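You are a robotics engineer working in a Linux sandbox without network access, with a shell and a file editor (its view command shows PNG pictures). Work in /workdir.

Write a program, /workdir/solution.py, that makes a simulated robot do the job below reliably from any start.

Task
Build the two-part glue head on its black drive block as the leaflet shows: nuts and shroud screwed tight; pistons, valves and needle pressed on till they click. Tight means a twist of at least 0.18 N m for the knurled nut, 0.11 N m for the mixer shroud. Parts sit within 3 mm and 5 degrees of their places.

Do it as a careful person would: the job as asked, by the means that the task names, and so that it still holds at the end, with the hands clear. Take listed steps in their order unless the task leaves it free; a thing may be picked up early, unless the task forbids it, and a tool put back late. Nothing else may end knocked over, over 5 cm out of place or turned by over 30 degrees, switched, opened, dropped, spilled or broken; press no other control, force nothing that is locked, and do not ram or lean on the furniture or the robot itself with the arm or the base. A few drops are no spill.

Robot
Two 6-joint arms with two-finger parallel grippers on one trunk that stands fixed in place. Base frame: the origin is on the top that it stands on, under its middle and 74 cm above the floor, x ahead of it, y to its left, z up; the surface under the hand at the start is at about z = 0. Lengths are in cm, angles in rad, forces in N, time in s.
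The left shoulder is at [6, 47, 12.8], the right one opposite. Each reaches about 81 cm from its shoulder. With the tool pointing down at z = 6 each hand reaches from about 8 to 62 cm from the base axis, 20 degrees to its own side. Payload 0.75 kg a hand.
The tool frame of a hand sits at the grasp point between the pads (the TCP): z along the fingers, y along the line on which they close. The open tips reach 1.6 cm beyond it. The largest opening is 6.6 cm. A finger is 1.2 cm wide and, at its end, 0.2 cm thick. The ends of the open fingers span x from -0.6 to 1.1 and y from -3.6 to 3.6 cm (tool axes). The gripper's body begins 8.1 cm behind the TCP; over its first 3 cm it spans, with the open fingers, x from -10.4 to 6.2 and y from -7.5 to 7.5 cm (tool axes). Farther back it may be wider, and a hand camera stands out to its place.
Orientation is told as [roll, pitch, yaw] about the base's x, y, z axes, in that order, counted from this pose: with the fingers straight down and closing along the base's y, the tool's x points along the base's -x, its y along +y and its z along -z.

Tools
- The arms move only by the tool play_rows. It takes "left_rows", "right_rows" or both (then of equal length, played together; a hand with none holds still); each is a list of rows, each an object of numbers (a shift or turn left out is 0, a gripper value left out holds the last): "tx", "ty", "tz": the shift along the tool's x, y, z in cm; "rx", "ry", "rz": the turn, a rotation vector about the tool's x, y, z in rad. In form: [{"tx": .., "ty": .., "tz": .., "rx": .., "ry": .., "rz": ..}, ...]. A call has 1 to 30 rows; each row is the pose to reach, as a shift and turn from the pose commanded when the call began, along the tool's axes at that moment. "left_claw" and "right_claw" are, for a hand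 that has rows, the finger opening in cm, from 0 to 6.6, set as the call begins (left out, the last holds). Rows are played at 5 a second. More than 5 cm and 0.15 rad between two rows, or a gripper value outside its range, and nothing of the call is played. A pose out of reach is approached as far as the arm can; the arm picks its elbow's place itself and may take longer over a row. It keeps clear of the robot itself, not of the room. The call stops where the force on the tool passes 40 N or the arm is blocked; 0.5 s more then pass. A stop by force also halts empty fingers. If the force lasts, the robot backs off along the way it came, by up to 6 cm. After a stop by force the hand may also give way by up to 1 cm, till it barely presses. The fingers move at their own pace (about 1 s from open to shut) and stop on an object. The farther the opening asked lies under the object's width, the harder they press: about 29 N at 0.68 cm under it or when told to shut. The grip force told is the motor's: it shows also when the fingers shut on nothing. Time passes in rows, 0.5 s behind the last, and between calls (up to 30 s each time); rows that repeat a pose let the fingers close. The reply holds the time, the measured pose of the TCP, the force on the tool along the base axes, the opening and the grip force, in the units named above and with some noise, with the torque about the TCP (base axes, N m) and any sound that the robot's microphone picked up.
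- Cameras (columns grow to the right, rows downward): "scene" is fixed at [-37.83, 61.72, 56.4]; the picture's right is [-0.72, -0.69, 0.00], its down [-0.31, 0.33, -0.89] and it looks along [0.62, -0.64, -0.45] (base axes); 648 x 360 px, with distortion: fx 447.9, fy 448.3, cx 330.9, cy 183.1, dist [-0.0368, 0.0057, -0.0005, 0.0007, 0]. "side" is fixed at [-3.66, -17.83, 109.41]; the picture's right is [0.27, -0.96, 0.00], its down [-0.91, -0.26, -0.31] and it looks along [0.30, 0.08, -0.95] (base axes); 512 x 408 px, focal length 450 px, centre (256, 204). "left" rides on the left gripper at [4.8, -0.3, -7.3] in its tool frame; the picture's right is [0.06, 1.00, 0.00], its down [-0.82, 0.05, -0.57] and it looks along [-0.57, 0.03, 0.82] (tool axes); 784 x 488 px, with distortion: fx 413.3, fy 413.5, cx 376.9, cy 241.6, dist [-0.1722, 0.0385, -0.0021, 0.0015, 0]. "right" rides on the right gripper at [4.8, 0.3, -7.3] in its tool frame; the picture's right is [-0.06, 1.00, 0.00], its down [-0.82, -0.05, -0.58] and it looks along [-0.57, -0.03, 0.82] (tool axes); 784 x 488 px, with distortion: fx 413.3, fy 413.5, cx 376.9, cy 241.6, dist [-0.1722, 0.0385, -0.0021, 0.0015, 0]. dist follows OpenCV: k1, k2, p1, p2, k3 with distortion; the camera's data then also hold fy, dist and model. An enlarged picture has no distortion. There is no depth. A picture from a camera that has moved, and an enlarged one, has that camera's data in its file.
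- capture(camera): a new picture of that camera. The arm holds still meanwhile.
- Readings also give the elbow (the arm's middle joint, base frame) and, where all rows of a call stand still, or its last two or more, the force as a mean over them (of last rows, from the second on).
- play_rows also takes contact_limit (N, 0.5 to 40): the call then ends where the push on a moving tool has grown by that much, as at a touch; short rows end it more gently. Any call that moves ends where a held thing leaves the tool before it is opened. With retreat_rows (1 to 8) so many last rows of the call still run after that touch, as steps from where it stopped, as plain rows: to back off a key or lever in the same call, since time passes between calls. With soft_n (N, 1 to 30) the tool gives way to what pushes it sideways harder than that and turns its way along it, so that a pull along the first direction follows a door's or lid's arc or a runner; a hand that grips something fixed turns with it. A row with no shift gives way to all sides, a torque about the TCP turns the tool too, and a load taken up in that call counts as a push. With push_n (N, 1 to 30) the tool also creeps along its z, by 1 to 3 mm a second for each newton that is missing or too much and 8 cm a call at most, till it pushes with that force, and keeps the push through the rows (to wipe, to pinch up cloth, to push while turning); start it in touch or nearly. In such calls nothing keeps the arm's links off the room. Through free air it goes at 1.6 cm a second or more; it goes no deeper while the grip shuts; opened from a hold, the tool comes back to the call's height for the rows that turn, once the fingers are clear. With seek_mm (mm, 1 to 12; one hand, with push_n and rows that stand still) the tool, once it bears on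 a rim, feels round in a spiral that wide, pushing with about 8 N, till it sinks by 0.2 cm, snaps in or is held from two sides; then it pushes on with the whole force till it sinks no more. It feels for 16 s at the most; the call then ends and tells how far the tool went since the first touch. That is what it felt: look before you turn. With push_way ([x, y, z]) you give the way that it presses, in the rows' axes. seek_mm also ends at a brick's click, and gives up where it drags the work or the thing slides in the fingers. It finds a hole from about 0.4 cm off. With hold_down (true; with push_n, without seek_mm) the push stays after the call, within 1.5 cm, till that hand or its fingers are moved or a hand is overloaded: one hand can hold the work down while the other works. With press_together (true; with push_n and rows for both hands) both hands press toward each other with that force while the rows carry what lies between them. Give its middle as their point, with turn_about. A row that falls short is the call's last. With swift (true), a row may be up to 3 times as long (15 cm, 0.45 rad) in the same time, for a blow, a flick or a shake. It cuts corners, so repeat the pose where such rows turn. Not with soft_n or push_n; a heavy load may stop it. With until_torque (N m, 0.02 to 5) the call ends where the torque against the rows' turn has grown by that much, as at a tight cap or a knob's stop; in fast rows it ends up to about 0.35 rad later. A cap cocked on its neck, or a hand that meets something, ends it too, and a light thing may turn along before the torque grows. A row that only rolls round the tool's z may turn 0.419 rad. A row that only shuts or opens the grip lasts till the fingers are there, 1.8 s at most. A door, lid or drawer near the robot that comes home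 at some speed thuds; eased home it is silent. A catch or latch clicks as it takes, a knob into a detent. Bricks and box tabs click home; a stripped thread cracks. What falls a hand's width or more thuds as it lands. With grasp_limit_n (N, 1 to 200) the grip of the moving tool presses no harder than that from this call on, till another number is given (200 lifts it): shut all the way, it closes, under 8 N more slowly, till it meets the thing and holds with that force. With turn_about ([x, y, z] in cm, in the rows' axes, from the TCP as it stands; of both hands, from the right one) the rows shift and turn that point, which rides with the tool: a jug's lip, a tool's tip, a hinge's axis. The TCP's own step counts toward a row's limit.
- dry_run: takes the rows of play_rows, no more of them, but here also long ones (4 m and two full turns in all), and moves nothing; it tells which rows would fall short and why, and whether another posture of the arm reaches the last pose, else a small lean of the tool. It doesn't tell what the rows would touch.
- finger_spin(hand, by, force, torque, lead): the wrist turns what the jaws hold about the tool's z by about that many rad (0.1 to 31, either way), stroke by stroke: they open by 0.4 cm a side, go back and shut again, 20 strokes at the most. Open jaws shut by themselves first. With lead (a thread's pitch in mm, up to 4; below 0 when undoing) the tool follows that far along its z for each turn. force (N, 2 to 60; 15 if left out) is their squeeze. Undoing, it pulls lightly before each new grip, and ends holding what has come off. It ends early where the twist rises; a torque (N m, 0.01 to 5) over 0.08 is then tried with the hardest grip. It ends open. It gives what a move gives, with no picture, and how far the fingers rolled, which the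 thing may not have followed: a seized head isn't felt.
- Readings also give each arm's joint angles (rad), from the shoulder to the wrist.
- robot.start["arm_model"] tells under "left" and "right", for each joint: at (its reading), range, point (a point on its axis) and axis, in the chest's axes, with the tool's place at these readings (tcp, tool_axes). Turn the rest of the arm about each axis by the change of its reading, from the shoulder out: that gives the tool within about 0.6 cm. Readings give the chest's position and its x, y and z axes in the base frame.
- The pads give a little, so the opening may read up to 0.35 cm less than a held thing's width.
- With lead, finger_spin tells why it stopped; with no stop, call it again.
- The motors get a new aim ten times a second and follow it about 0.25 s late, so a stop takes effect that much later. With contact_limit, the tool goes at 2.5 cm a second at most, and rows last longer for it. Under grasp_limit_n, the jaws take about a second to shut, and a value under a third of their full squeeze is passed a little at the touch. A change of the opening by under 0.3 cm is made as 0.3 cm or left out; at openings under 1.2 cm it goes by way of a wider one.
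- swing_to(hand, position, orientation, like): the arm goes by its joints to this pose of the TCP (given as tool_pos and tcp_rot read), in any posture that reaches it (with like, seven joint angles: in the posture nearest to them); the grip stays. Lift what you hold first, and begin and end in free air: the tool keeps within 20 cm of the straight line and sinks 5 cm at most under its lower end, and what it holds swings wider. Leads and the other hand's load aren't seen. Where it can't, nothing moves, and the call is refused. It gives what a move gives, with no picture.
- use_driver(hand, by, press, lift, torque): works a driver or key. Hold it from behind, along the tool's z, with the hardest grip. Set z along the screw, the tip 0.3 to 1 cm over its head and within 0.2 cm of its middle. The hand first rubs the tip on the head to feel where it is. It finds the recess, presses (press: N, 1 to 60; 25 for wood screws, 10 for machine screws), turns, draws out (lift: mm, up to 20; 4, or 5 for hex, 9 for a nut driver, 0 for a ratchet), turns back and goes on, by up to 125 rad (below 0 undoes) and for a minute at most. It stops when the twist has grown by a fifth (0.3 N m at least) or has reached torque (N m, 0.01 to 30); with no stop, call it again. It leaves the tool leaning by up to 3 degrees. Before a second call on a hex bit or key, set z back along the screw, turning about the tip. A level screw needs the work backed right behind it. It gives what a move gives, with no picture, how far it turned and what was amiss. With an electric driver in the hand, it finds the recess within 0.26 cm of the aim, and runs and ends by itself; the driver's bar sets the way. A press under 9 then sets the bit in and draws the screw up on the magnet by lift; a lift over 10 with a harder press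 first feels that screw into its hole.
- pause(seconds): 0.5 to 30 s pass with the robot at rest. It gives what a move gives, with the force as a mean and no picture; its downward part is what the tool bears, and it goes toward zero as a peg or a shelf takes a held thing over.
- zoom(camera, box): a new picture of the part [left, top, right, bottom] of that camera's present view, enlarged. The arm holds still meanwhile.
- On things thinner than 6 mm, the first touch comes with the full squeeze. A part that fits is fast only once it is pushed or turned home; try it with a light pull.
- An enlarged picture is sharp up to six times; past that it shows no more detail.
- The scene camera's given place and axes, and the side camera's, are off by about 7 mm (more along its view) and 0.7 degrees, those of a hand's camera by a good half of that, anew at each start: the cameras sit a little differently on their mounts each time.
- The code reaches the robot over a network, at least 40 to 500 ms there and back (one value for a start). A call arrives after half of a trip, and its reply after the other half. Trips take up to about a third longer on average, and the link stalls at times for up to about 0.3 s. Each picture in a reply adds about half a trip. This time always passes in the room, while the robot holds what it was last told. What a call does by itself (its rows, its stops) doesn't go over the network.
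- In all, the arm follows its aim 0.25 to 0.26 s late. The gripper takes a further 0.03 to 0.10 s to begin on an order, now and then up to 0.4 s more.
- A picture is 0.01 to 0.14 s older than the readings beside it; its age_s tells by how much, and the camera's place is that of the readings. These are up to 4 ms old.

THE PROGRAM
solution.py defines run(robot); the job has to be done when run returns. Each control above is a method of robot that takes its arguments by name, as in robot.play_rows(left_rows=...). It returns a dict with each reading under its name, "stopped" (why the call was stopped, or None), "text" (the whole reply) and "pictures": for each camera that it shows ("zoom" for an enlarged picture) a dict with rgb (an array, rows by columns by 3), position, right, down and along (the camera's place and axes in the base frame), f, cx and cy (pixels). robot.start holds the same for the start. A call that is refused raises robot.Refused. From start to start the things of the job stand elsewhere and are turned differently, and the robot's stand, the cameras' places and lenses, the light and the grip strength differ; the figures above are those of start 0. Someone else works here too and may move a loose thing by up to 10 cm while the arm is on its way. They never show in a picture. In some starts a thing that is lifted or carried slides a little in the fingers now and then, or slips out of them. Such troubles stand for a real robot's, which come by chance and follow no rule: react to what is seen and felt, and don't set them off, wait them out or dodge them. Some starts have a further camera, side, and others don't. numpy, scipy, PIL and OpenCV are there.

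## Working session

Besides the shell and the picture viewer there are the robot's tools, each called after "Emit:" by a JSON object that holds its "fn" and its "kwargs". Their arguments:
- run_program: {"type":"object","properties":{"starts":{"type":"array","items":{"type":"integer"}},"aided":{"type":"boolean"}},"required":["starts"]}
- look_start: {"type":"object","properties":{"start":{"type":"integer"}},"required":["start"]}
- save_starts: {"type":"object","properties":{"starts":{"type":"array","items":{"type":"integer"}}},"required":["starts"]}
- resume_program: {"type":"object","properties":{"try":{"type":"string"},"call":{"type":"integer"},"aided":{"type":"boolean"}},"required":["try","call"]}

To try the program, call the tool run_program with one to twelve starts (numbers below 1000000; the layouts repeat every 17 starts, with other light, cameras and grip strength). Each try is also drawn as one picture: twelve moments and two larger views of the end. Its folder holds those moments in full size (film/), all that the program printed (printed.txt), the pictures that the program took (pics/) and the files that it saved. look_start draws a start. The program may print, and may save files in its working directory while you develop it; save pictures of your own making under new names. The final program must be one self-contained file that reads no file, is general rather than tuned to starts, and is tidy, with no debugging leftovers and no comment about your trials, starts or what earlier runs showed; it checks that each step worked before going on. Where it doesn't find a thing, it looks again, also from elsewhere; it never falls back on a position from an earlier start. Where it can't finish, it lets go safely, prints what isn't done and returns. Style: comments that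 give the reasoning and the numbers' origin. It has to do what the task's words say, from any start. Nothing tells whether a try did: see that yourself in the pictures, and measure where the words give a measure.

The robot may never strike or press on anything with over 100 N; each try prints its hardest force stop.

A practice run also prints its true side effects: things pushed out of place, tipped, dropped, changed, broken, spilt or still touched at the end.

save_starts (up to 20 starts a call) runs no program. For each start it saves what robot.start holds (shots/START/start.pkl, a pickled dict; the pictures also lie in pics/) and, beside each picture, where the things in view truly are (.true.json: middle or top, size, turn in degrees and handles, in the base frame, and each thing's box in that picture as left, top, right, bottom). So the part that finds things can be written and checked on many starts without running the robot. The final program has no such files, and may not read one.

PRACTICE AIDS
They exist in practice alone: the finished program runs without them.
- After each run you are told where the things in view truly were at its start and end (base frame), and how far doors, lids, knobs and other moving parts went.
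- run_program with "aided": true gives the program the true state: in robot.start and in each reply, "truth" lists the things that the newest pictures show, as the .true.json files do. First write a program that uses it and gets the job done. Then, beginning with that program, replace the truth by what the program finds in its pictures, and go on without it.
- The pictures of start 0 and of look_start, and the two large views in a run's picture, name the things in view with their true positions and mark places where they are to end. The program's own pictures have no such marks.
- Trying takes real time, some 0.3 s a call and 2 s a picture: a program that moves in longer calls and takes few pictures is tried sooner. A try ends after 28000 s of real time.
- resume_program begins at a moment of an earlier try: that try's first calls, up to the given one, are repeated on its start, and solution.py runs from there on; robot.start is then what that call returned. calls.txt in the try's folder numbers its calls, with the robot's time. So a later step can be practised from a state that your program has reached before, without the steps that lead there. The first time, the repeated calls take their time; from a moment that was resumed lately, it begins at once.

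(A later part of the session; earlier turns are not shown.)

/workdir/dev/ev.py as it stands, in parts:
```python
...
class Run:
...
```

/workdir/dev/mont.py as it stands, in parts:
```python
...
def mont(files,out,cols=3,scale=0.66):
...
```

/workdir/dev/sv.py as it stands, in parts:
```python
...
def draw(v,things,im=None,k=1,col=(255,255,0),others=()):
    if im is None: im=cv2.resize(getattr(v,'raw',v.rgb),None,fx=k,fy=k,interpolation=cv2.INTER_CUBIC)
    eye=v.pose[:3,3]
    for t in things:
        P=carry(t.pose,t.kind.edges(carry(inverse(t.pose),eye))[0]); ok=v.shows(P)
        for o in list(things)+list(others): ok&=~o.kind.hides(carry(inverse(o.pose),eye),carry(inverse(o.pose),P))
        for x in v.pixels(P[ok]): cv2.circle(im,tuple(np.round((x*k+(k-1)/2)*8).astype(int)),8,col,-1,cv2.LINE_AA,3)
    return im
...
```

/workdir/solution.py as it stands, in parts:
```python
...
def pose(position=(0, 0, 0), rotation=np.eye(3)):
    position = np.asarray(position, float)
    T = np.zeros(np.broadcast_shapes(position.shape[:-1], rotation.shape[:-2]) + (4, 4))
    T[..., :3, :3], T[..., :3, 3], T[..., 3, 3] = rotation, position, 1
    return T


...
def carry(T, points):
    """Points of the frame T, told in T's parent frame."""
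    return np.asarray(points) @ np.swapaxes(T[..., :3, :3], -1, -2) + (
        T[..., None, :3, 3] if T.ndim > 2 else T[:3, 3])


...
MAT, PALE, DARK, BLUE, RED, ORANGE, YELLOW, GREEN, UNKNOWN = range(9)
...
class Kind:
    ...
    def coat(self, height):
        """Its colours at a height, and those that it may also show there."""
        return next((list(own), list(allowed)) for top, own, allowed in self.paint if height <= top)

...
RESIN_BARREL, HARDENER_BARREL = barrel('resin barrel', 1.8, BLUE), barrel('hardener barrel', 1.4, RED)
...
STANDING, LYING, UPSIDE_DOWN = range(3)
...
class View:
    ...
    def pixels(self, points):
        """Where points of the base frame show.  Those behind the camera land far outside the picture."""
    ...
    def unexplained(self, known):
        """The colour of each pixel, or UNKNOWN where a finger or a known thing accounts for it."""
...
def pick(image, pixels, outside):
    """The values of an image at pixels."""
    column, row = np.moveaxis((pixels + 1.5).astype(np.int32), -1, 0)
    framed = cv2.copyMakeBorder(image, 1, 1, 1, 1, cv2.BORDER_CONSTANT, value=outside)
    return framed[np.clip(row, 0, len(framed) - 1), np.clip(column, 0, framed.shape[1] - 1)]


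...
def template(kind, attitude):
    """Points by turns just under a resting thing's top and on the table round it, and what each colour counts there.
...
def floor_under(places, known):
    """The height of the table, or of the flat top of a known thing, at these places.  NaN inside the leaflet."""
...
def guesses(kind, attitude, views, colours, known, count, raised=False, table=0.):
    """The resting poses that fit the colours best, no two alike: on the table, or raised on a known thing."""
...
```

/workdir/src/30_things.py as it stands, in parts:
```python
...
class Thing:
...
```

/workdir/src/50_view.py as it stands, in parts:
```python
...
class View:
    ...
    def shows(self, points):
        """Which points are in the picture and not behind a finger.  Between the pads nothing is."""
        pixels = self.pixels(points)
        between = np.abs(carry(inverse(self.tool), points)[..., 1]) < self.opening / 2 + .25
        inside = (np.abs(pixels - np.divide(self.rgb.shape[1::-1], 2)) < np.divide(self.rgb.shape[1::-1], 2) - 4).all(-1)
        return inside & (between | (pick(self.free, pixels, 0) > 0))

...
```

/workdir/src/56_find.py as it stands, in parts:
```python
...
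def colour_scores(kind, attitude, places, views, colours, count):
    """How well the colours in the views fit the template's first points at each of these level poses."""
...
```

```bash
cd /workdir; cat src/50_view.py src/55_fit.py; cat dev/ev.py; cat dev/sv.py | head -60; cat exp/dev.py
```

```text
# ---------------------------------------------------------------- pictures

# What one shut finger and its carriage cover, as seen from the camera; triangulated, in the tool's frame.
FINGER_OUTLINE = np.array([[.8, 0, 1.7], [2.1, 2.2, -3.6], [2.3, 8, -3.6], [-3.4, 8, -6.5], [-3.4, .8, -6.5],
                           [-.3, 0, 1.75], [.8, 0, 1.7]])


class View:
    """A picture of a hand's camera, with the posture in which it was taken."""

    def __init__(self, arm, picture):
        self.arm, self.opening = arm, arm.opening
        axes = Rotation.from_matrix(np.column_stack([picture[name] for name in ('right', 'down', 'along')]))
        self.q = arm.chain.solve(pose(picture['position'], axes.as_matrix()) @ inverse(arm.told_mount))
        self.rgb = cv2.GaussianBlur(np.ascontiguousarray(picture['rgb'], np.uint8), (0, 0), .7)
        self.focal = np.array([picture['f'], picture.get('fy') or picture['f']], np.float32)
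        self.centre = np.array([picture['cx'], picture['cy']], np.float32)
        self.lens = [float(k) for k in picture.get('dist', [0] * 4)][:4]
        self.colours = None
        self.place()

    def place(self):
        """Works out where the camera was and what the fingers cover, by the arm's present calibration."""
        self.tool = self.arm.tool(self.q)
        self.pose = self.tool @ self.arm.mount
        self.free = np.ones(self.rgb.shape[:2], np.uint8)
        outline = np.linspace(FINGER_OUTLINE[:-1], FINGER_OUTLINE[1:], 8, axis=1).reshape(-1, 3) + Y * self.opening / 2
        for sign in 1, -1:
            cv2.fillPoly(self.free, [self.pixels(carry(self.tool, outline * [1, sign, 1])).astype(np.int32)], 0)
        self.free = cv2.erode(self.free, np.ones((11, 11), np.uint8))

    def pixels(self, points):
        """Where points of the base frame show.  Those behind the camera land far outside the picture."""
        x, y, z = np.moveaxis(carry(inverse(self.pose).astype(points.dtype), points), -1, 0)
        z = np.maximum(z, .3 * np.hypot(x, y) + 1e-3)
        x, y = x / z, y / z
        k1, k2, p1, p2 = self.lens
        rr = x * x + y * y
        grow = 1 + rr * (k1 + k2 * rr) + 2 * (p1 * y + p2 * x)
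        return np.stack([x * grow + p2 * rr, y * grow + p1 * rr], -1) * self.focal + self.centre

    def shows(self, points):
        """Which points are in the picture and not behind a finger.  Between the pads nothing is."""
        pixels = self.pixels(points)
        between = np.abs(carry(inverse(self.tool), points)[..., 1]) < self.opening / 2 + .25
        inside = (np.abs(pixels - np.divide(self.rgb.shape[1::-1], 2)) < np.divide(self.rgb.shape[1::-1], 2) - 4).all(-1)
        return inside & (between | (pick(self.free, pixels, 0) > 0))

    def edge_peaks(self, pixels, normals, reach):
        """The strongest edges that cross each normal: their distances along it, and strengths from 0 to 1."""
        steps = np.arange(-reach - 2, reach + 3)
        lines = pixels[:, None] + steps[:, None] * normals[:, None]
        profile = sum(cv2.remap(self.rgb, (lines + aside * normals[:, None, ::-1] * [1, -1]).astype(np.float32), None,
                                cv2.INTER_LINEAR, borderMode=cv2.BORDER_REPLICATE) / 3 for aside in (-1.5, 0, 1.5))
        slope = np.linalg.norm(profile[:, 2:] - profile[:, :-2], axis=2)
        before, at, after = slope[:, :-2], slope[:, 1:-1], slope[:, 2:]
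        offsets = steps[2:-2] + np.clip((before - after) / np.minimum(2 * (before - 2 * at + after), -1e-6), -.5, .5)
        contrast = (at > before) * (at >= after) * at / (profile[:, 2:-2].mean(2) + 40)
        best = np.argsort(-contrast, axis=1)[:, :7]
        contrast = np.take_along_axis(contrast, best, 1)
        return np.take_along_axis(offsets, best, 1), contrast ** 2 / (contrast ** 2 + .18 ** 2)

    def unexplained(self, known):
        """The colour of each pixel, or UNKNOWN where a finger or a known thing accounts for it."""
        if self.colours is None:
            self.colours = colours_of(self.rgb, self.free == 0)
        colours = np.where(self.free > 0, self.colours, UNKNOWN).astype(np.uint8)
        for thing in known:
            expected = np.zeros_like(colours)   # one bit for each colour
            every = [PALE, DARK] + [colour for _, own, allowed in thing.kind.paint for colour in (*own, *allowed)]
            for centre, (hx, hy, hz), r in thing.kind.prisms:
                rim = circle(centre, r + .15)[0] if r else rectangle(centre, X * (hx + .3), Y * (hy + .3))[0]
                patches = [(np.linspace(rim - Z * hz, rim + Z * hz, 2 + int(hz / 2)), every)]
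                if not r and hx > 1:   # a flat top shows its own coat only, so a part that lies on it stands out
                    top = rectangle(centre + Z * hz, X * (hx - .2), Y * (hy - .2))[0]
                    patches.append((top, sum(thing.kind.coat(centre[2]), [])))
                for points, shown in patches:
                    points = carry(thing.pose, points)
                    points = points[(points - self.pose[:3, 3]) @ self.pose[:3, 2] > 1]
                    if len(points):
                        cv2.fillConvexPoly(expected, cv2.convexHull(self.pixels(points).astype(np.int32)),
                                           sum(1 << colour for colour in set(shown)))
            colours[expected >> colours & 1 > 0] = UNKNOWN
        return colours


def pick(image, pixels, outside):
    """The values of an image at pixels."""
    column, row = np.moveaxis((pixels + 1.5).astype(np.int32), -1, 0)
    framed = cv2.copyMakeBorder(image, 1, 1, 1, 1, cv2.BORDER_CONSTANT, value=outside)
    return framed[np.clip(row, 0, len(framed) - 1), np.clip(column, 0, framed.shape[1] - 1)]


# Logarithms of red over green and of blue over green, less the mat's own, which takes out the colour cast.
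HUES = {MAT: (0, 0), PALE: (.52, .06), BLUE: (.1, .45), RED: (1.15, .05), ORANGE: (1.05, -.4),
        YELLOW: (.62, -.5), GREEN: (-.3, -.27)}


def colours_of(rgb, fingers):
    """Names the colour of each pixel.  Greys are pale or dark by comparison with the mat.

    How strong the colours are is told by how far the grey of the fingers lies from the mat's green.
    """
    light = np.log(rgb + np.float32(10))
    r, g, b = (some := light[::5, ::5].reshape(-1, 3)).T
    usual = np.log([[60., 100, 93]] * 100)   # counts only if hardly any mat is in view
    light -= np.median(np.r_[some[(g - r > .2) & (np.abs(g - b - .08) < .25)], usual], axis=0)
    red, blue = light[..., 0] - light[..., 1], light[..., 2] - light[..., 1]
    red *= HUES[PALE][0] / np.clip(np.median(red[fingers]), .48, .9)
    colours = np.array(list(HUES), np.uint8)[np.argmin([(red - u) ** 2 + 3 * (blue - v) ** 2 for u, v in HUES.values()], 0)]
    colours[(colours == PALE) & (light.mean(2) < .27)] = DARK
    return colours


def viewpoints(arm, room, target, distances, slant=.6):
    """Postures in which the camera sees the target just beyond the fingertips, from many sides."""
    side, tilt, spin, far = np.random.default_rng(0).random((4, 600))
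    R = about(2, 6.28 * side) @ about(1, slant * np.sqrt(tilt)) @ about(2, 6.28 * spin) @ about(0, np.pi)
    eyes = target - R[:, :, 2] * np.interp(far, [0, 1], distances)[:, None]
    postures = arm.solve(pose(eyes, R @ about(0, -.1)) @ inverse(arm.mount))
    postures = postures[(joint_room(postures) > .05) & (np.abs(postures[:, [3, 5]]) < [1.3, 1.7]).all(1)]
    return postures[room.clearance(arm, postures, OPEN) > 2.5]
# ---------------------------------------------------------------- measuring a thing

class Fit:
    """Lays a thing's edges onto those in the pictures.

    The thing may shift along, and turn about, the axes of `frame`; `play` is how far it is expected to,
    for each of the six.  Gives the pose, the share of its edges that were found (quality), how much
    of them was in view (amount), and how well the six are then known (information).
    """

    def __init__(self, thing, views, frame, play, others=(), starts=16):
        self.thing, self.frame, self.play = thing, frame, np.array(play, float)
        self.pose, self.quality, self.amount, self.information = thing.pose, 0., 0., np.zeros((6, 6))
        self.others = [other for other in others if other is not thing]
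        u = np.random.default_rng(0).normal(size=(starts, 6)) * (np.arange(starts) > 0)[:, None]
        at = np.zeros(6)
        # Edges draw the model from ever less far.  The first round is run from many places at once.
        for reach, shares in (2.8, (.45, .35, .25, .18, .12, .08, .05, 0)), (.4, (.1, .05, 0, 0)), (0, (0, 0, 0)):
            seen = [found for view in views for found in self.sample(view, at, reach)]
            if not seen:
                return
            J, weight, offsets, strength = (np.concatenate(column) for column in zip(*seen))
            for share in shares:
                blur = np.hypot(share * np.linalg.norm(J, axis=1), 1.)
                apart = offsets - ((u - at) @ J.T)[..., None]
                pull = strength * np.exp(-.5 * (apart / blur[:, None]) ** 2)
                total = pull.sum(2)
                trust = weight / (total + .15) / blur ** 2
                information = np.einsum('si,ij,ik->sjk', trust * total, J, J, optimize=True)
                u = u + np.linalg.solve(information + np.eye(6), ((trust * (pull * apart).sum(2)) @ J - u)[..., None])[..., 0]
            found = np.minimum(total, 1) @ weight
            best = np.argmax(found - .25 * (u ** 2).sum(1))
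            at, u = u[best], u[[best]]
        self.pose, self.amount, self.quality = self.moved(at), weight.sum(), found[0] / weight.sum()
        self.motion, self.information = at * self.play, information[0] / np.outer(self.play, self.play)

    def moved(self, u):
        step = u * self.play
        return self.frame @ pose(step[..., :3], turn(step[..., 3:])) @ inverse(self.frame) @ self.thing.pose

    def sample(self, view, u, reach):
        """For the edge samples that a view shows: how they move with u, their weights, and the edges near."""
        T, eye, kind = self.moved(u), view.pose[:3, 3], self.thing.kind
        points, steps, weight = kind.edges(carry(inverse(T), eye))
        seen = np.flatnonzero(view.shows(carry(T, points)))
        for other in [Thing(kind, T)] + self.others:
            sight = unit(carry(T, Z * kind.height / 2) - eye)
            if len(seen) and np.linalg.norm(np.cross(other.middle - eye, sight)) < kind.radius + other.kind.radius:
                to_other = inverse(other.pose)
                seen = seen[~other.kind.hides(carry(to_other, eye), carry(to_other @ T, points[seen]))]
        if len(seen) < 5:
            return []
        points, steps, weight = points[seen], steps[seen], weight[seen]
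        pixels = view.pixels(carry(T, points))
        along = (view.pixels(carry(T, points + steps * .1)) - pixels) * 10
        normals = unit(along[:, ::-1] * [1, -1])
        J = ((view.pixels(carry(self.moved(u + .01 * np.eye(6)), points)) - pixels) * normals).sum(2).T * 100
        # Samples less than 8 pixels apart tell much the same.
        weight = weight * np.minimum(np.linalg.norm(along, axis=1) / 8, 1)
        return [(J, weight, *view.edge_peaks(pixels, normals, int(min(reach * np.linalg.norm(J, axis=1).max(), 45)) + 4))]
"""offline access to a run's events and pictures"""
from sv import *
import os
KINDS.update({k.name:k for k in(BLOCK,POST,STAND)})
class Run:
    def __init__(s,name):
        s.d=glob.glob(f'/workdir/runs/{name}')[0]; s.E,s.calls=pickle.load(open(s.d+'/events.pkl','rb'))
        fs=sorted((f for f in glob.glob(s.d+'/pics/*.png') if not os.path.basename(f).startswith('000')),key=lambda f:int(os.path.basename(f).split('_')[0]))
        s.files=dict(zip([i+1 for i,c in enumerate(s.calls) if c[0] in('capture','zoom')],fs))
    def event(s,n,what=None): return [e for e in s.E if e[1]['n']==n and e[0]!='creep' and (what is None or e[0]==what)][-1]
    def view(s,n,cal=None):
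        st=s.event(n)[1]; c=st if cal is None else [e[1] for e in s.E if e[1].get('side')==st['side'] and e[1]['n']>=cal][0]
        a=mkarms(0)[st['side']]; a.true=Chain(a.side); a.true.offsets,a.true.upper,a.true.fore,a.true.shoulder=c['true']; a.mount=c['mount']
        v=loadview(a,s.files[n],st['opening']); v.things=[Thing(KINDS[k],p) for k,p in st['things']]; v.truth=st['truth']; return v
    def show(s,n,k=1,what=None,box=None,key='pose'):
        v=s.view(n); T=[Thing(KINDS[e[2]['kind']],e[2][key]) for e in s.E if e[1]['n']==n and e[0] not in('picture','creep') and (what is None or e[0]==what)]
        im=draw(v,T,k=k); cv2.putText(im,str(n),(5,20),0,.7,(255,0,255),2)
        return im if box is None else im[int(box[1]*k):int(box[3]*k),int(box[0]*k):int(box[2]*k)]
if __name__=='__main__':
    r=Run(sys.argv[1]); mont([r.show(int(n)) for n in sys.argv[4:]],'/tmp/a.png',int(sys.argv[2]),float(sys.argv[3]))
"""offline access to the survey pictures"""
import sys,glob,pickle,json,time; sys.path[:0]=['/workdir','/workdir/dev']; sys.dont_write_bytecode=True
from solution import *
from PIL import Image
from mont import mont
np.set_printoptions(precision=2,suppress=True,linewidth=200)
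KINDS={k.name:k for k in(LARGE_PISTON,SMALL_PISTON,RESIN_BARREL,HARDENER_BARREL,MANIFOLD,NUT,VALVE,MIXER,SHROUD,NEEDLE,PEG_BOARD,LEAFLET)}
def mkarms(n):
    class R: start=pickle.load(open(f'/workdir/shots/{n%17}/start.pkl','rb'))
    return {h:Arm(R,h) for h in('left','right')}
def loadview(arm,f,opening=6.6):
    p=json.load(open(f[:-4]+'.json')); p['rgb']=np.array(Image.open(f).convert('RGB')); arm.opening=opening; v=View(arm,p); v.name=f; v.raw=p['rgb']; return v
def survey(n,run='023'):
    d=f'/workdir/runs/{run}_start{n}'; S=pickle.load(open(d+'/shots.pkl','rb')); A=mkarms(n); fs=[f for f in sorted(glob.glob(d+'/pics/*.png')) if '/000' not in f]; V=[]; T={}
    for (h,tag,p,truth,q),f in zip(S,fs):
        v=loadview(A[h],f); v.tag=tag; V.append(v)
        for o in truth or []: T[(o['name'],tuple(round(x) for x in o['centre']))]=o
    return A,V,list(T.values())
def draw(v,things,im=None,k=1,col=(255,255,0),others=()):
    if im is None: im=cv2.resize(getattr(v,'raw',v.rgb),None,fx=k,fy=k,interpolation=cv2.INTER_CUBIC)
    eye=v.pose[:3,3]
    for t in things:
        P=carry(t.pose,t.kind.edges(carry(inverse(t.pose),eye))[0]); ok=v.shows(P)
        for o in list(things)+list(others): ok&=~o.kind.hides(carry(inverse(o.pose),eye),carry(inverse(o.pose),P))
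        for x in v.pixels(P[ok]): cv2.circle(im,tuple(np.round((x*k+(k-1)/2)*8).astype(int)),8,col,-1,cv2.LINE_AA,3)
    return im
PAL=np.array([[0,90,90],[255,255,255],[40,40,40],[0,60,255],[220,0,0],[255,140,0],[255,255,0],[0,255,0],[130,100,130]],np.uint8)
def calibrated(n):
    A,V,T=survey(n); c,B=pickle.load(open(f'/workdir/dev/cal/{n}.pkl','rb'))
    for h,a in A.items(): a.true,a.mount=c[h]
    for v in V: v.place()
    return A,V,T,Thing(BLOCK,B)
def align(block):
    b=block.pose[:2,3]; N=np.array([min((14.5,19.5,24.5),key=lambda x:abs(x-b[0])),min((-8,-3,2,7),key=lambda y:abs(y-b[1])),0]); return block.pose@pose(-N)
def true_things(T,block=None):
    out=[]
    for o in T:
        if o['name'] in KINDS:
            k=KINDS[o['name']]; c=np.array(o['centre']); yaw=np.radians(o['yaw']); ly=o['tilt']>30 or k is LEAFLET
            P=resting(k,c[:2],yaw+np.pi if ly and k is not LEAFLET else yaw+np.pi/2,int(ly))
            if k not in(PEG_BOARD,LEAFLET): P[2,3]+=c[2]-carry(P,Z*k.height/2)[2] if c[2]-carry(P,Z*k.height/2)[2]>.2 else 0
            out.append(Thing(k,P if block is None else align(block)@P))
    return out
# development logging (appended to the program while developing)
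import sys,time,traceback,pickle,os
np.set_printoptions(precision=2,suppress=True,linewidth=220)
class Rec:
    def __init__(s,robot): s.r=robot; s.start=robot.start; s.Refused=robot.Refused; s.n=0; s.truth=[]; s.clock=0; s.calls=[]
    def __getattr__(s,name):
        def f(**k):
            r=getattr(s.r,name)(**k); s.n+=1; s.clock=r.get('clock',s.clock)
            if name in('capture','zoom'): s.truth=r.get('truth') or []; s.npic=s.n
            s.calls.append((name,k,{a:b for a,b in r.items() if a not in('pictures','truth','text')}))
            x=[l[:110] for l in r['text'].split('\n') if 'heard' in l or 'stopped' in l or 'out of reach' in l]
            if x and 'torque grew' not in x[0]: out('   !',*x)
            return r
        return f
LOG=None; REC=None; JOB=None; EVENTS=[]; SUMMARY=[]
def out(*a):
    print(REC.n if REC else 0,*a,file=LOG,flush=True)
def aligned():
    B=JOB.cell.block.pose; b=B[:2,3]; N=np.array([min((14.5,19.5,24.5),key=lambda x:abs(x-b[0])),min((-8,-3,2,7),key=lambda y:abs(y-b[1])),0]); return B@pose(-N)
def truth_of(kind,where):
    t=[o for o in REC.truth if o['name']==kind.name]
    if not t or JOB.cell.block is None: return None,None
    m=Thing(kind,where).middle; A=aligned(); o=min(t,key=lambda o:np.linalg.norm(carry(A,o['centre'])-m)); return m-carry(A,o['centre']),o
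def versus(kind,where):
    e,o=truth_of(kind,where)
    return '' if o is None else 'err %s tilt %.0f/%s'%(e,np.degrees(np.arccos(where[2,2])),o['tilt'])
def state(view):
    a=view.arm; return dict(n=view.n,side=a.side,q=view.q,opening=view.opening,true=(a.true.offsets,a.true.upper,a.true.fore,a.true.shoulder),mount=a.mount,things=[(t.kind.name,t.pose) for t in JOB.cell.things],truth=view.truth)
def lean_of(G): return np.degrees(np.arccos(-G[2,2]))*np.sign(G[2,0]+1e-9)
def log(what,*a):
    if what=='picture':
        arm,view=a; view.n=REC.n; view.truth=REC.truth; d=gap(arm.tool(view.q),arm.tool()); EVENTS.append(('picture',state(view),d))
    elif what in('first','cal'): out(what,a[0] and 'q %.2f a %.0f'%(a[0].quality,a[0].amount))
    elif what=='recal': out(what,len(a[0]),np.percentile(a[0],[50,90,100]))
    elif what=='find': out(what,a[0].name,'; '.join('%s z%.1f c%.2f q%.2f s%.2f'%(Thing(a[0],f.pose).middle[:2],f.pose[2,2],f.colour,f.quality,f.score) for f in a[1][:2]))
    elif what=='surveyed': out('surveyed at',REC.clock,'block',a[0].cell.block.pose[:2,3],'cpu %.0f'%time.process_time())
    elif what=='plan':
        part,c=a; out('PLAN',part.kind.name,part.middle,c.arm.side,'lean %.0f'%lean_of(c.grasp.pose),'*'*c.grasp.makeshift,'cost %.1f (%.1f %.1f)'%(c.cost,*c.c),'seat' if c.to_seat else ('stand' if c.goal[2,2]>.7 else 'lay',c.goal[:2,3]))
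    elif what in('before','in hand','anchor','flipped','seated'):
        part,fit,view=a; m=getattr(fit,'motion',np.zeros(6)); col=getattr(fit,'colour',None)
        out(' ',what,'q %.2f a %.0f'%(fit.quality,fit.amount),m[:3],np.degrees(m[3:]).round(1),versus(part.kind,fit.pose),'' if col is None else 'c %.2f'%col)
        EVENTS.append((what,state(view),dict(kind=part.kind.name,prior=fit.thing.pose,pose=fit.pose,frame=fit.frame,play=fit.play,quality=fit.quality,others=[(t.kind.name,t.pose) for t in fit.others])))
    elif what=='gripped': part,arm,tool=a; out('  gripped',arm.opening,gap(arm.tool(),tool)[:3],'B %.0f'%arm.bearing())
    elif what in('stroke','twist'): part,arm,tool,x=a; out('   ',what,'%.2f tw %.2f'%(x,-arm.torque@arm.tool()[:3,2]),-arm.miss(tool,Z)[:3],arm.opening)
    elif what=='creep': EVENTS.append(('creep',dict(n=REC.n),(a[1],a[0].bearing(),a[0].bias.copy())))
    elif what=='trouble': out('TROUBLE',repr(a[0])); SUMMARY.append('%d:%s'%(REC.n,str(a[0])[:28]))
    elif what=='done': out('DONE',a[1].kind.name,REC.clock)
    elif len(a)==4 and isinstance(a[1],Arm):
        part,arm,goal,foot=a; m=-arm.miss(goal,foot); out('   ',what,m[:3],np.degrees(m[3:5]).round(1),'B %.0f'%arm.bearing(),arm.opening,'CLICK'*arm.clicked)
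    else: out(what,*a)
_run,_Job=run,Job
class Job(_Job):
    def __init__(s,robot):
        global JOB; JOB=s; _Job.__init__(s,robot)
def run(robot):
    global LOG,REC
    LOG=open('log.txt','w'); REC=Rec(robot)
    try: _run(REC)
    except Exception: traceback.print_exc(file=LOG); SUMMARY.append(traceback.format_exc()[-200:])
    finally:
        pickle.dump((EVENTS,REC.calls),open('events.pkl','wb')); LOG.flush()
        print('done',sum(bool(p and p.home) for p in JOB.parts()),'calls',REC.n,'cpu %.0f'%time.process_time(),'|'.join(SUMMARY)[:400])
```

View /tmp/a.png

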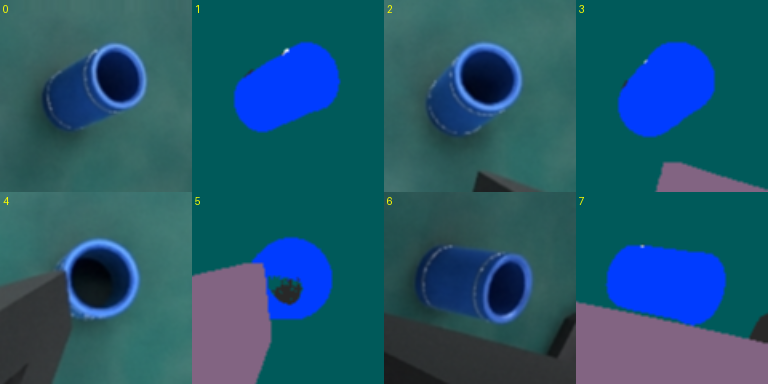

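```bash
cd /workdir/dev; cat > t60.py <<'EOF'
from ft import *
import solution as S
r=Run('035_start60')
pics=[e for e in r.E if e[0]=='picture']
V=[]
for e in pics:
    n=e[1]['n']
    v=r.view(n,cal=[p[1]['n'] for p in pics if p[1]['side']==e[1]['side']][-1]); v.n=n; V.append(v)
things=V[-1].things
V=[v for v in V if v.pose[2,3]>31.5]
print([v.n for v in V],[t.kind.name for t in things])
kind=RESIN_BARREL
for W in V[:14],V:
    colours=[v.unexplained(things) for v in W]
    rest,points,_=template(kind,STANDING)
    step, hold = max(.3, .06 * kind.radius), carry(rest, Z * kind.hold)
    cells = np.mgrid[-3:52:step, -52:52:step, :1].reshape(3, -1).T
    cells[:,2]=floor_under(cells,things); cells=cells[cells[:,2]==0]
    own = kind.coat(kind.hold)[0]
    votes = np.zeros(len(cells))
    for view, image in zip(W, colours):
        size = int(max(kind.width, .5) * .6 * view.focal[0] / view.pose[2, 3]) | 1
        vote = np.where(cv2.dilate(np.isin(image, own).astype(np.uint8), np.ones((size, size))), 2, image == UNKNOWN)
        votes += pick(vote.astype(np.uint8), view.pixels((cells + hold).astype(np.float32)), 1) - 1.
    near=np.linalg.norm(cells[:,:2]-[4.5,24.7],axis=1)<1
    print((votes>0).sum(),votes[near].max(),(votes>=votes[near].max()).sum())
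    print([(g[:2,3]) for g in guesses(kind,STANDING,W,colours,things,4)])
EOF
OMP_NUM_THREADS=1 python3 t60.py
```

```text
[3, 17, 19, 21, 23, 25, 27, 30, 44, 46, 48, 50, 52, 54, 59, 62, 65, 67, 69, 72, 78, 81, 84, 87, 90] ['post', 'stand of an arm', 'stand of an arm', 'drive block', 'leaflet', 'peg board', 'manifold']
2059 4.0 383
[array([ 46.8, -35.8]), array([ 4.5, 24.5]), array([ 45. , -36.4]), array([ 5.1, 23.3])]
2113 6.0 576
[array([ 47.1, -35.8]), array([ 47.7, -37. ]), array([ 46.2, -36.7]), array([ 48.6, -36.1])]
```

```bash
cd /workdir/dev; grep -n "find resin" ../runs/035_start60/log.txt | head -5; cat >> t60.py <<'EOF'
    cells=cells[np.argsort(-votes)[:min((votes > 0).sum(), 4000)]]
    places=pose(cells).astype(np.float32)
    sc=colour_scores(kind,STANDING,places,W,colours,64)
    near=np.linalg.norm(cells[:,:2]-[4.5,24.7],axis=1)<1
    print('score true',sc[near].max(),'others',sc[~near].max(),(sc>sc[near].max()).sum())
    b=cells[sc.argmax()]
mont([x for v,c in zip(W,colours) if v.shows(b[None])[0] for x in (draw(v,[Thing(kind,pose(b))]),PAL[c])][:8],'/tmp/a.png',4,.5)
EOF
OMP_NUM_THREADS=1 python3 t60.py; cat ../src/30_things.py
```

```text
19:54 find resin barrel [ 47.88 -37.62] z-0.0 c0.75 q0.24 s0.62; [ 46.84 -37.05] z1.0 c0.81 q0.18 s0.58
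20:56 find resin barrel [ 48.5  -37.75] z0.1 c0.86 q0.31 s0.74; [ 48.8 -37.2] z-0.0 c0.87 q0.22 s0.66
21:59 find resin barrel [ 48.8 -37.2] z-0.0 c0.87 q0.22 s0.66; [ 48.09 -37.73] z0.0 c0.81 q0.24 s0.65
22:62 find resin barrel [ 48.8 -37.2] z-0.0 c0.87 q0.22 s0.66; [ 48.09 -37.73] z0.0 c0.81 q0.24 s0.65
23:65 find resin barrel [ 48.8 -37.2] z-0.0 c0.87 q0.22 s0.66; [ 48.09 -37.73] z0.0 c0.81 q0.24 s0.65
[3, 17, 19, 21, 23, 25, 27, 30, 44, 46, 48, 50, 52, 54, 59, 62, 65, 67, 69, 72, 78, 81, 84, 87, 90] ['post', 'stand of an arm', 'stand of an arm', 'drive block', 'leaflet', 'peg board', 'manifold']
2059 4.0 383
[array([ 46.8, -35.8]), array([ 4.5, 24.5]), array([ 45. , -36.4]), array([ 5.1, 23.3])]
score true 0.4697247718087759 others 0.5104166666666666 4
2113 6.0 576
[array([ 47.1, -35.8]), array([ 47.7, -37. ]), array([ 46.2, -36.7]), array([ 48.6, -36.1])]
score true 0.47967033071832343 others 0.5852534562211982 65
# ---------------------------------------------------------------- the things
# Sizes were measured from close pictures.  Each part has its origin under its middle and its z axis
# pointing up as it is built in.  The block and the manifold have their long side along y.

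MAT, PALE, DARK, BLUE, RED, ORANGE, YELLOW, GREEN, UNKNOWN = range(9)


def circle(centre, r):
    """Samples round a level circle: their places, the step from one to the next, and the way outward."""
    count = 32 if r > .5 else 12
    out = about(2, (np.arange(count) + .5) * 2 * np.pi / count)[:, :, 0]
    return centre + r * out, np.cross(Z, out) * 2 * np.pi * r / count, out


def rectangle(centre, u, v):
    """The same for the rectangle with the half sides u and v, leaving out its corners."""
    sides = []
    for across, along in (u, v), (-u, v), (v, u), (-v, u):
        length = np.linalg.norm(along)
        share = np.linspace(-1, 1, min(4 + int(4 * length), 40))[:, None] * max(1 - .5 / length, .7)
        sides.append(np.broadcast_arrays(centre + across + share * along, (share[1] - share[0]) * along, unit(across)))
    return np.concatenate(sides, axis=1)


def edge(samples, below, above):
    """Edge samples with the normals of the two faces that meet there, each given as (outward, upward)."""
    points, steps, out = samples
    return np.stack([points, steps, below[0] * out + below[1] * Z, above[0] * out + above[1] * Z], 1)


def hole(x, y, z, r, facing=1):
    return edge(circle([x, y, z], r), (0, facing), (0, facing))


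def flat_edge(samples, normal):
    """Edge samples of something printed on a flat face."""
    return np.stack(np.broadcast_arrays(*samples[:2], normal, normal), 1)


def bands(r, *heights):
    return [edge(circle(Z * z, r), (1, 0), (1, 0)) for z in heights]


class Kind:
    """A shape, made of lathed bodies (x, y, [(radius, z), ...]) and boxes (half x, half y, z0, z1, chamfer).

    paint: from the bottom up, (up to this z, its colours, colours that it may also show).
    labels: the square letters A (centre, normal, half side); each has a B across the middle.
    hold, width: the height at which the fingers take it, and its width there.
    lying: on its side, the height of its middle and how far its top end points down.
    fussy: how much it minds being pressed home by a leaning hand.
    flips: whether it can come to stand upside down, and is then the wrong way up.
    """

    def __init__(self, name, lathes=(), boxes=(), paint=(), marks=(), labels=(), hold=0., width=0., lying=None,
                 fussy=0., flips=False):
        self.name, self.boxes, self.paint, self.hold, self.width = name, boxes, paint, hold, width
        self.fussy, self.flips = fussy, flips
        self.lying_height, self.slant = lying or (width / 2, 0.)
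        self.lathes = [(np.array([x, y, 0.]), np.array(profile, float)) for x, y, profile in lathes]
        # For collisions everything is a prism: centre, half sizes, radius of its upright edges.
        self.prisms = [([0, 0, (z0 + z1) / 2], [hx, hy, (z1 - z0) / 2], 0) for hx, hy, z0, z1, _ in boxes]
        edges, cones = list(marks), []
        for hx, hy, z0, z1, c in boxes:
            edges += [edge(rectangle(Z * z, X * (hx - less), Y * (hy - less)), *faces) for z, less, faces in (
                (z0, 0, [(0, -1), (1, 0)]), (z1 - c, 0, [(1, 0), (.7, .7)]), (z1, c, [(.7, .7), (0, 1)]))]
        for centre, profile in self.lathes:
            normals = unit(np.diff(np.r_[profile[:1] * [0, 1], profile, profile[-1:] * [0, 1]], axis=0)[:, ::-1] * [1, -1])
            edges += [edge(circle(centre + Z * z, r), *normals[i:i + 2]) for i, (r, z) in enumerate(profile)]
            for (r0, z0), (r1, z1) in zip(profile, profile[1:]):
                if z1 - z0 > .25:
                    r = max(r0, r1)
                    self.prisms.append((centre + Z * (z0 + z1) / 2, [r, r, (z1 - z0) / 2], r))
                    cones.append([*centre[:2], r0, z0, r1, z1])
        self.labels = []
        for centre, normal, half in labels:
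            for sign in 1, -1:
                frame = rectangle(np.array(centre) * [1, sign, 1], Y * half, np.cross(normal, Y) * half)
                edges.append(flat_edge(frame, normal))
                self.labels.append((frame[0] - .25 * half * frame[2], normal, sign))
        self.rims, self.cones = np.concatenate(edges), np.reshape(cones, (-1, 6))
        self.foot = 2 * max(self.prisms[0][1][:2])
        self.height = max(centre[2] + half[2] for centre, half, _ in self.prisms)
        self.radius = np.linalg.norm(self.rims[:, 0] - Z * self.height / 2, axis=1).max()

    def coat(self, height):
        """Its colours at a height, and those that it may also show there."""
        return next((list(own), list(allowed)) for top, own, allowed in self.paint if height <= top)

    def balls(self):
        """Balls (x, y, z, radius) that roughly fill it, for while it is carried."""
        balls = []
        for centre, half, _ in self.prisms:
            r = min(half[:2])
            for y in np.linspace(r - half[1], half[1] - r, 1 + int(2 * (half[1] - r) / 1.5)):
                for z in np.linspace(-1, 1, 3) * max(half[2] - .7 * r, 0):
                    balls.append([centre[0], centre[1] + y, centre[2] + z, min(r, half[2] + .3 * r)])
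        return np.unique(balls, axis=0)

    def edges(self, eye):
        """Edge samples that face the eye: places, steps, and weights, which are halved inside the outline."""
        facing = np.einsum('ik,ijk->ij', unit(eye - self.rims[:, 0]), self.rims[:, 2:])
        seen = facing.max(1) > .12
        found = [(self.rims[seen, 0], self.rims[seen, 1], np.where(facing[seen].min(1) < 0, 1, .5))]
        for x, y, r0, z0, r1, z1 in self.cones:   # the two lines along which the eye grazes a cone
            cosine = (r0 + (r1 - r0) * (eye[2] - z0) / (z1 - z0)) / np.hypot(eye[0] - x, eye[1] - y)
            count = 3 + int(3 * (z1 - z0))
            for sign in (1, -1) * int(abs(cosine) < 1):
                out = about(2, np.arctan2(eye[1] - y, eye[0] - x) + sign * np.arccos(cosine))[:, 0]
                step = (out * (r1 - r0) + Z * (z1 - z0)) / count
                found.append(([x, y, z0] + out * r0 + np.outer(np.arange(count) + .5, step),
                              np.tile(step, (count, 1)), np.ones(count)))
        return [np.concatenate(column) for column in zip(*found)]

    def hides(self, eye, points):
        """Which points it hides from the eye; its own surface doesn't count."""
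        ray = points - eye
        ray[np.abs(ray) < 1e-9] = 1e-9
        x, y, r0, z0, r1, z1 = self.cones.T[:, :, None]
        ends = (np.array([z0 + .01, z1 - .01]) - eye[2]) / ray[:, 2]
        first, last = np.maximum(ends.min(0), 0), np.minimum(ends.max(0), 1)
        nearest = ((x - eye[0]) * ray[:, 0] + (y - eye[1]) * ray[:, 1]) / (ray[:, :2] ** 2).sum(1)
        at = eye + np.array([first, last, np.clip(nearest, first, last)])[..., None] * ray
        within = np.hypot(at[..., 0] - x, at[..., 1] - y) < r0 + (r1 - r0) * (at[..., 2] - z0) / (z1 - z0) - .03
        hidden = (within & (first < last)).any((0, 1))
        for hx, hy, z0, z1, c in self.boxes:
            c = c / 2 + .03
            ends = (np.array([[[c - hx, c - hy, z0 + .01]], [[hx - c, hy - c, z1 - c]]]) - eye) / ray
            hidden |= np.maximum(ends.min(0).max(1), 0) < np.minimum(ends.max(0).min(1), 1)
        return hidden


def turned(name, profile, **more):
    return Kind(name, [(0, 0, profile)], **more)


def barrel(name, r, colour):
    return turned(name, [(r, 0), (r, 4.94), (r - .06, 5)], paint=[(5, [colour], [DARK])], hold=3.5, width=2 * r,
                  marks=bands(r, .7, 4.4) + [hole(0, 0, 5, r - .26), hole(0, 0, 0, r - .26, -1)])


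def piston(name, r, bore):
    return turned(name, [(r, 0), (r, 1.62), (r - .18, 1.8)], paint=[(1.8, [PALE], [DARK])], hold=1., width=2 * r,
                  marks=bands(r, .39, .59, 1.19, 1.4) + [hole(0, 0, 0, bore, -1)], flips=True)


TIE_ROD = [(.6, 3.4), (.6, 8.4), (.4, 8.4), (.4, 9.9), (.29, 9.9), (.29, 11.5), (.2, 11.6)]
BLOCK = Kind('drive block',
             [(0, 6.4, TIE_ROD), (0, -6.4, TIE_ROD),
              (0, 2.1, [(.75, 3.4), (.75, 4.6), (.35, 4.6), (.35, 5.48), (.23, 5.6)]),
              (0, -2.1, [(.65, 3.4), (.65, 4.6), (.25, 4.6), (.25, 5.48), (.13, 5.6)])],
             [(4.2, 9.4, 0, .8, .1), (2.5, 7.6, .8, 3.4, .15)],
             paint=[(.9, [PALE], [DARK]), (3.5, [DARK], []), (12, [PALE, DARK], [MAT])], hold=3.2,
             marks=[hole(x, y, 1.03, .17) for x in (-3.4, 3.4) for y in (-8.6, 8.6)], labels=[([-2.5, 2, 2], -X, .65)])
LARGE_PISTON, SMALL_PISTON = piston('large piston', 1.36, .37), piston('small piston', .96, .27)
RESIN_BARREL, HARDENER_BARREL = barrel('resin barrel', 1.8, BLUE), barrel('hardener barrel', 1.4, RED)
MANIFOLD = Kind('manifold', [(0, 0, [(1.28, 2.5), (1.28, 4.23), (.89, 4.23), (.89, 5.06), (.4, 5.06), (.4, 5.85), (.25, 6)])],
                [(2, 7.6, .5, 2.5, .08)], paint=[(6, [PALE], [DARK, BLUE, RED])], hold=1.5, width=4.,
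                marks=[hole(0, sign * y, 2.5, r) for y, r in ((2.9, .81), (6.4, .43)) for sign in (1, -1)],
                labels=[([-1.2, 4.5, 2.5], Z, .5), ([-2, 2.1, 1.47], -X, .7)])
NUT = turned('knurled nut', [(.74, 0), (.74, .88), (1.25, .88), (1.25, 2.06)], paint=[(2.1, [YELLOW], [DARK, ORANGE])],
             marks=[hole(0, 0, 2.06, .32), hole(0, 0, 0, .32, -1)], hold=1.5, width=2.5, lying=(1.05, -.5),
             flips=True)
VALVE = turned('check valve', [(.6, 0), (.68, .08), (.68, 1.85), (.75, 1.85), (.75, 2.8), (.7, 2.86)],
               paint=[(1.85, [PALE, DARK], [MAT]), (2.9, [ORANGE], [RED, YELLOW, DARK])],
               marks=bands(.68, .28, .44, .72, .88) + [hole(0, 0, 2.86, .29)], hold=2.4, width=1.5, lying=(.73, -.038),
               fussy=14., flips=True)
MIXER = turned('mixer tube', [(.86, 0), (.86, 1.12), (.52, 1.54), (.52, 5.9), (.47, 6), (.28, 6), (.28, 6.68)],
               paint=[(6.7, [PALE], [DARK, GREEN])], hold=3.6, width=1.04, lying=(.7, .071))
SHROUD = turned('mixer shroud', [(1.34, 0), (1.34, 2.4), (1.06, 2.4), (1.06, 5.6)], paint=[(5.6, [DARK], [PALE])],
                marks=[hole(0, 0, 5.6, .61), hole(0, 0, 0, 1.14, -1)], hold=3.9, width=2.12, lying=(1.3, .087),
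                flips=True)
NEEDLE = turned('dosing needle', [(.6, 0), (.6, 1.29), (.2, 1.74), (.06, 1.74), (.06, 2.7)],
                paint=[(1.74, [GREEN], [DARK]), (2.7, [PALE], [MAT, DARK])], hold=.75, width=1.2)
PEG_BOARD = Kind('peg board', boxes=[(2.8, 8.5, 0, .75, .08)], paint=[(2, [PALE], [DARK])], hold=.6)
# Its pegs hardly show, but are in the way.
PEG_BOARD.prisms += [([0, y, 1.2], [r, r, .5], r) for y, r in ((0, .95), (5.6, .35), (-5.6, .35))]
# The leaflet's frame lies in its sheet: origin in the middle of its lower edge, z up the slope.
LEAFLET = Kind('leaflet', boxes=[(.2, 21, 0, 32.3, 0)], paint=[(33, [PALE], range(DARK, UNKNOWN))], hold=2.,
               marks=[flat_edge(rectangle([-.2, 0, 16.15], Y * 21, Z * 16.15), -X)], lying=(13.24, -.96))
STAND = turned('stand of an arm', [(10.5, 0), (10.5, .7), (7, .7), (7, 18)])
# The robot refuses to bring a hand into these, round its post and its stands; mapped with dry_run.
POST = turned('post', [(5.9, 0), (5.9, 5.6), (3.6, 5.6), (3.6, 14)])
KEEP_OUT = turned('zone round a stand', [(7, 0), (7, 18)])
KEEP_OUT.prisms = [([2.55, 0, 6], [8.4, 9.75, 2.55], 7.3)]
STANDS = np.array([[6, 47, 0], [6, -47, 0]])


class Thing:
    def __init__(self, kind, where, margin=.25):
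        self.kind, self.pose = kind, where
        self.margin = margin   # how far off its place may be, sideways
        self.home = False      # whether it is built in for good
        self.turned = 0.       # how far it has been screwed
        self.troubles = 0      # how often the present work on it has gone wrong
        self.pushes = 0        # how often it has been pushed since it was put in

    @property
    def middle(self):
        return carry(self.pose, Z * self.kind.height / 2)


STANDING, LYING, UPSIDE_DOWN = range(3)


def resting(kind, place, heading, attitude):
    """The pose of a thing that rests on the table with its middle over a place."""
    R = about(2, heading) @ about(1, (0, np.pi / 2 + kind.slant, np.pi)[attitude])
    return pose(np.r_[place, kind.lying_height if attitude == LYING else kind.height / 2] - R[:, 2] * kind.height / 2, R)


def is_lying(where):
    return abs(where[2, 2]) < .85
```

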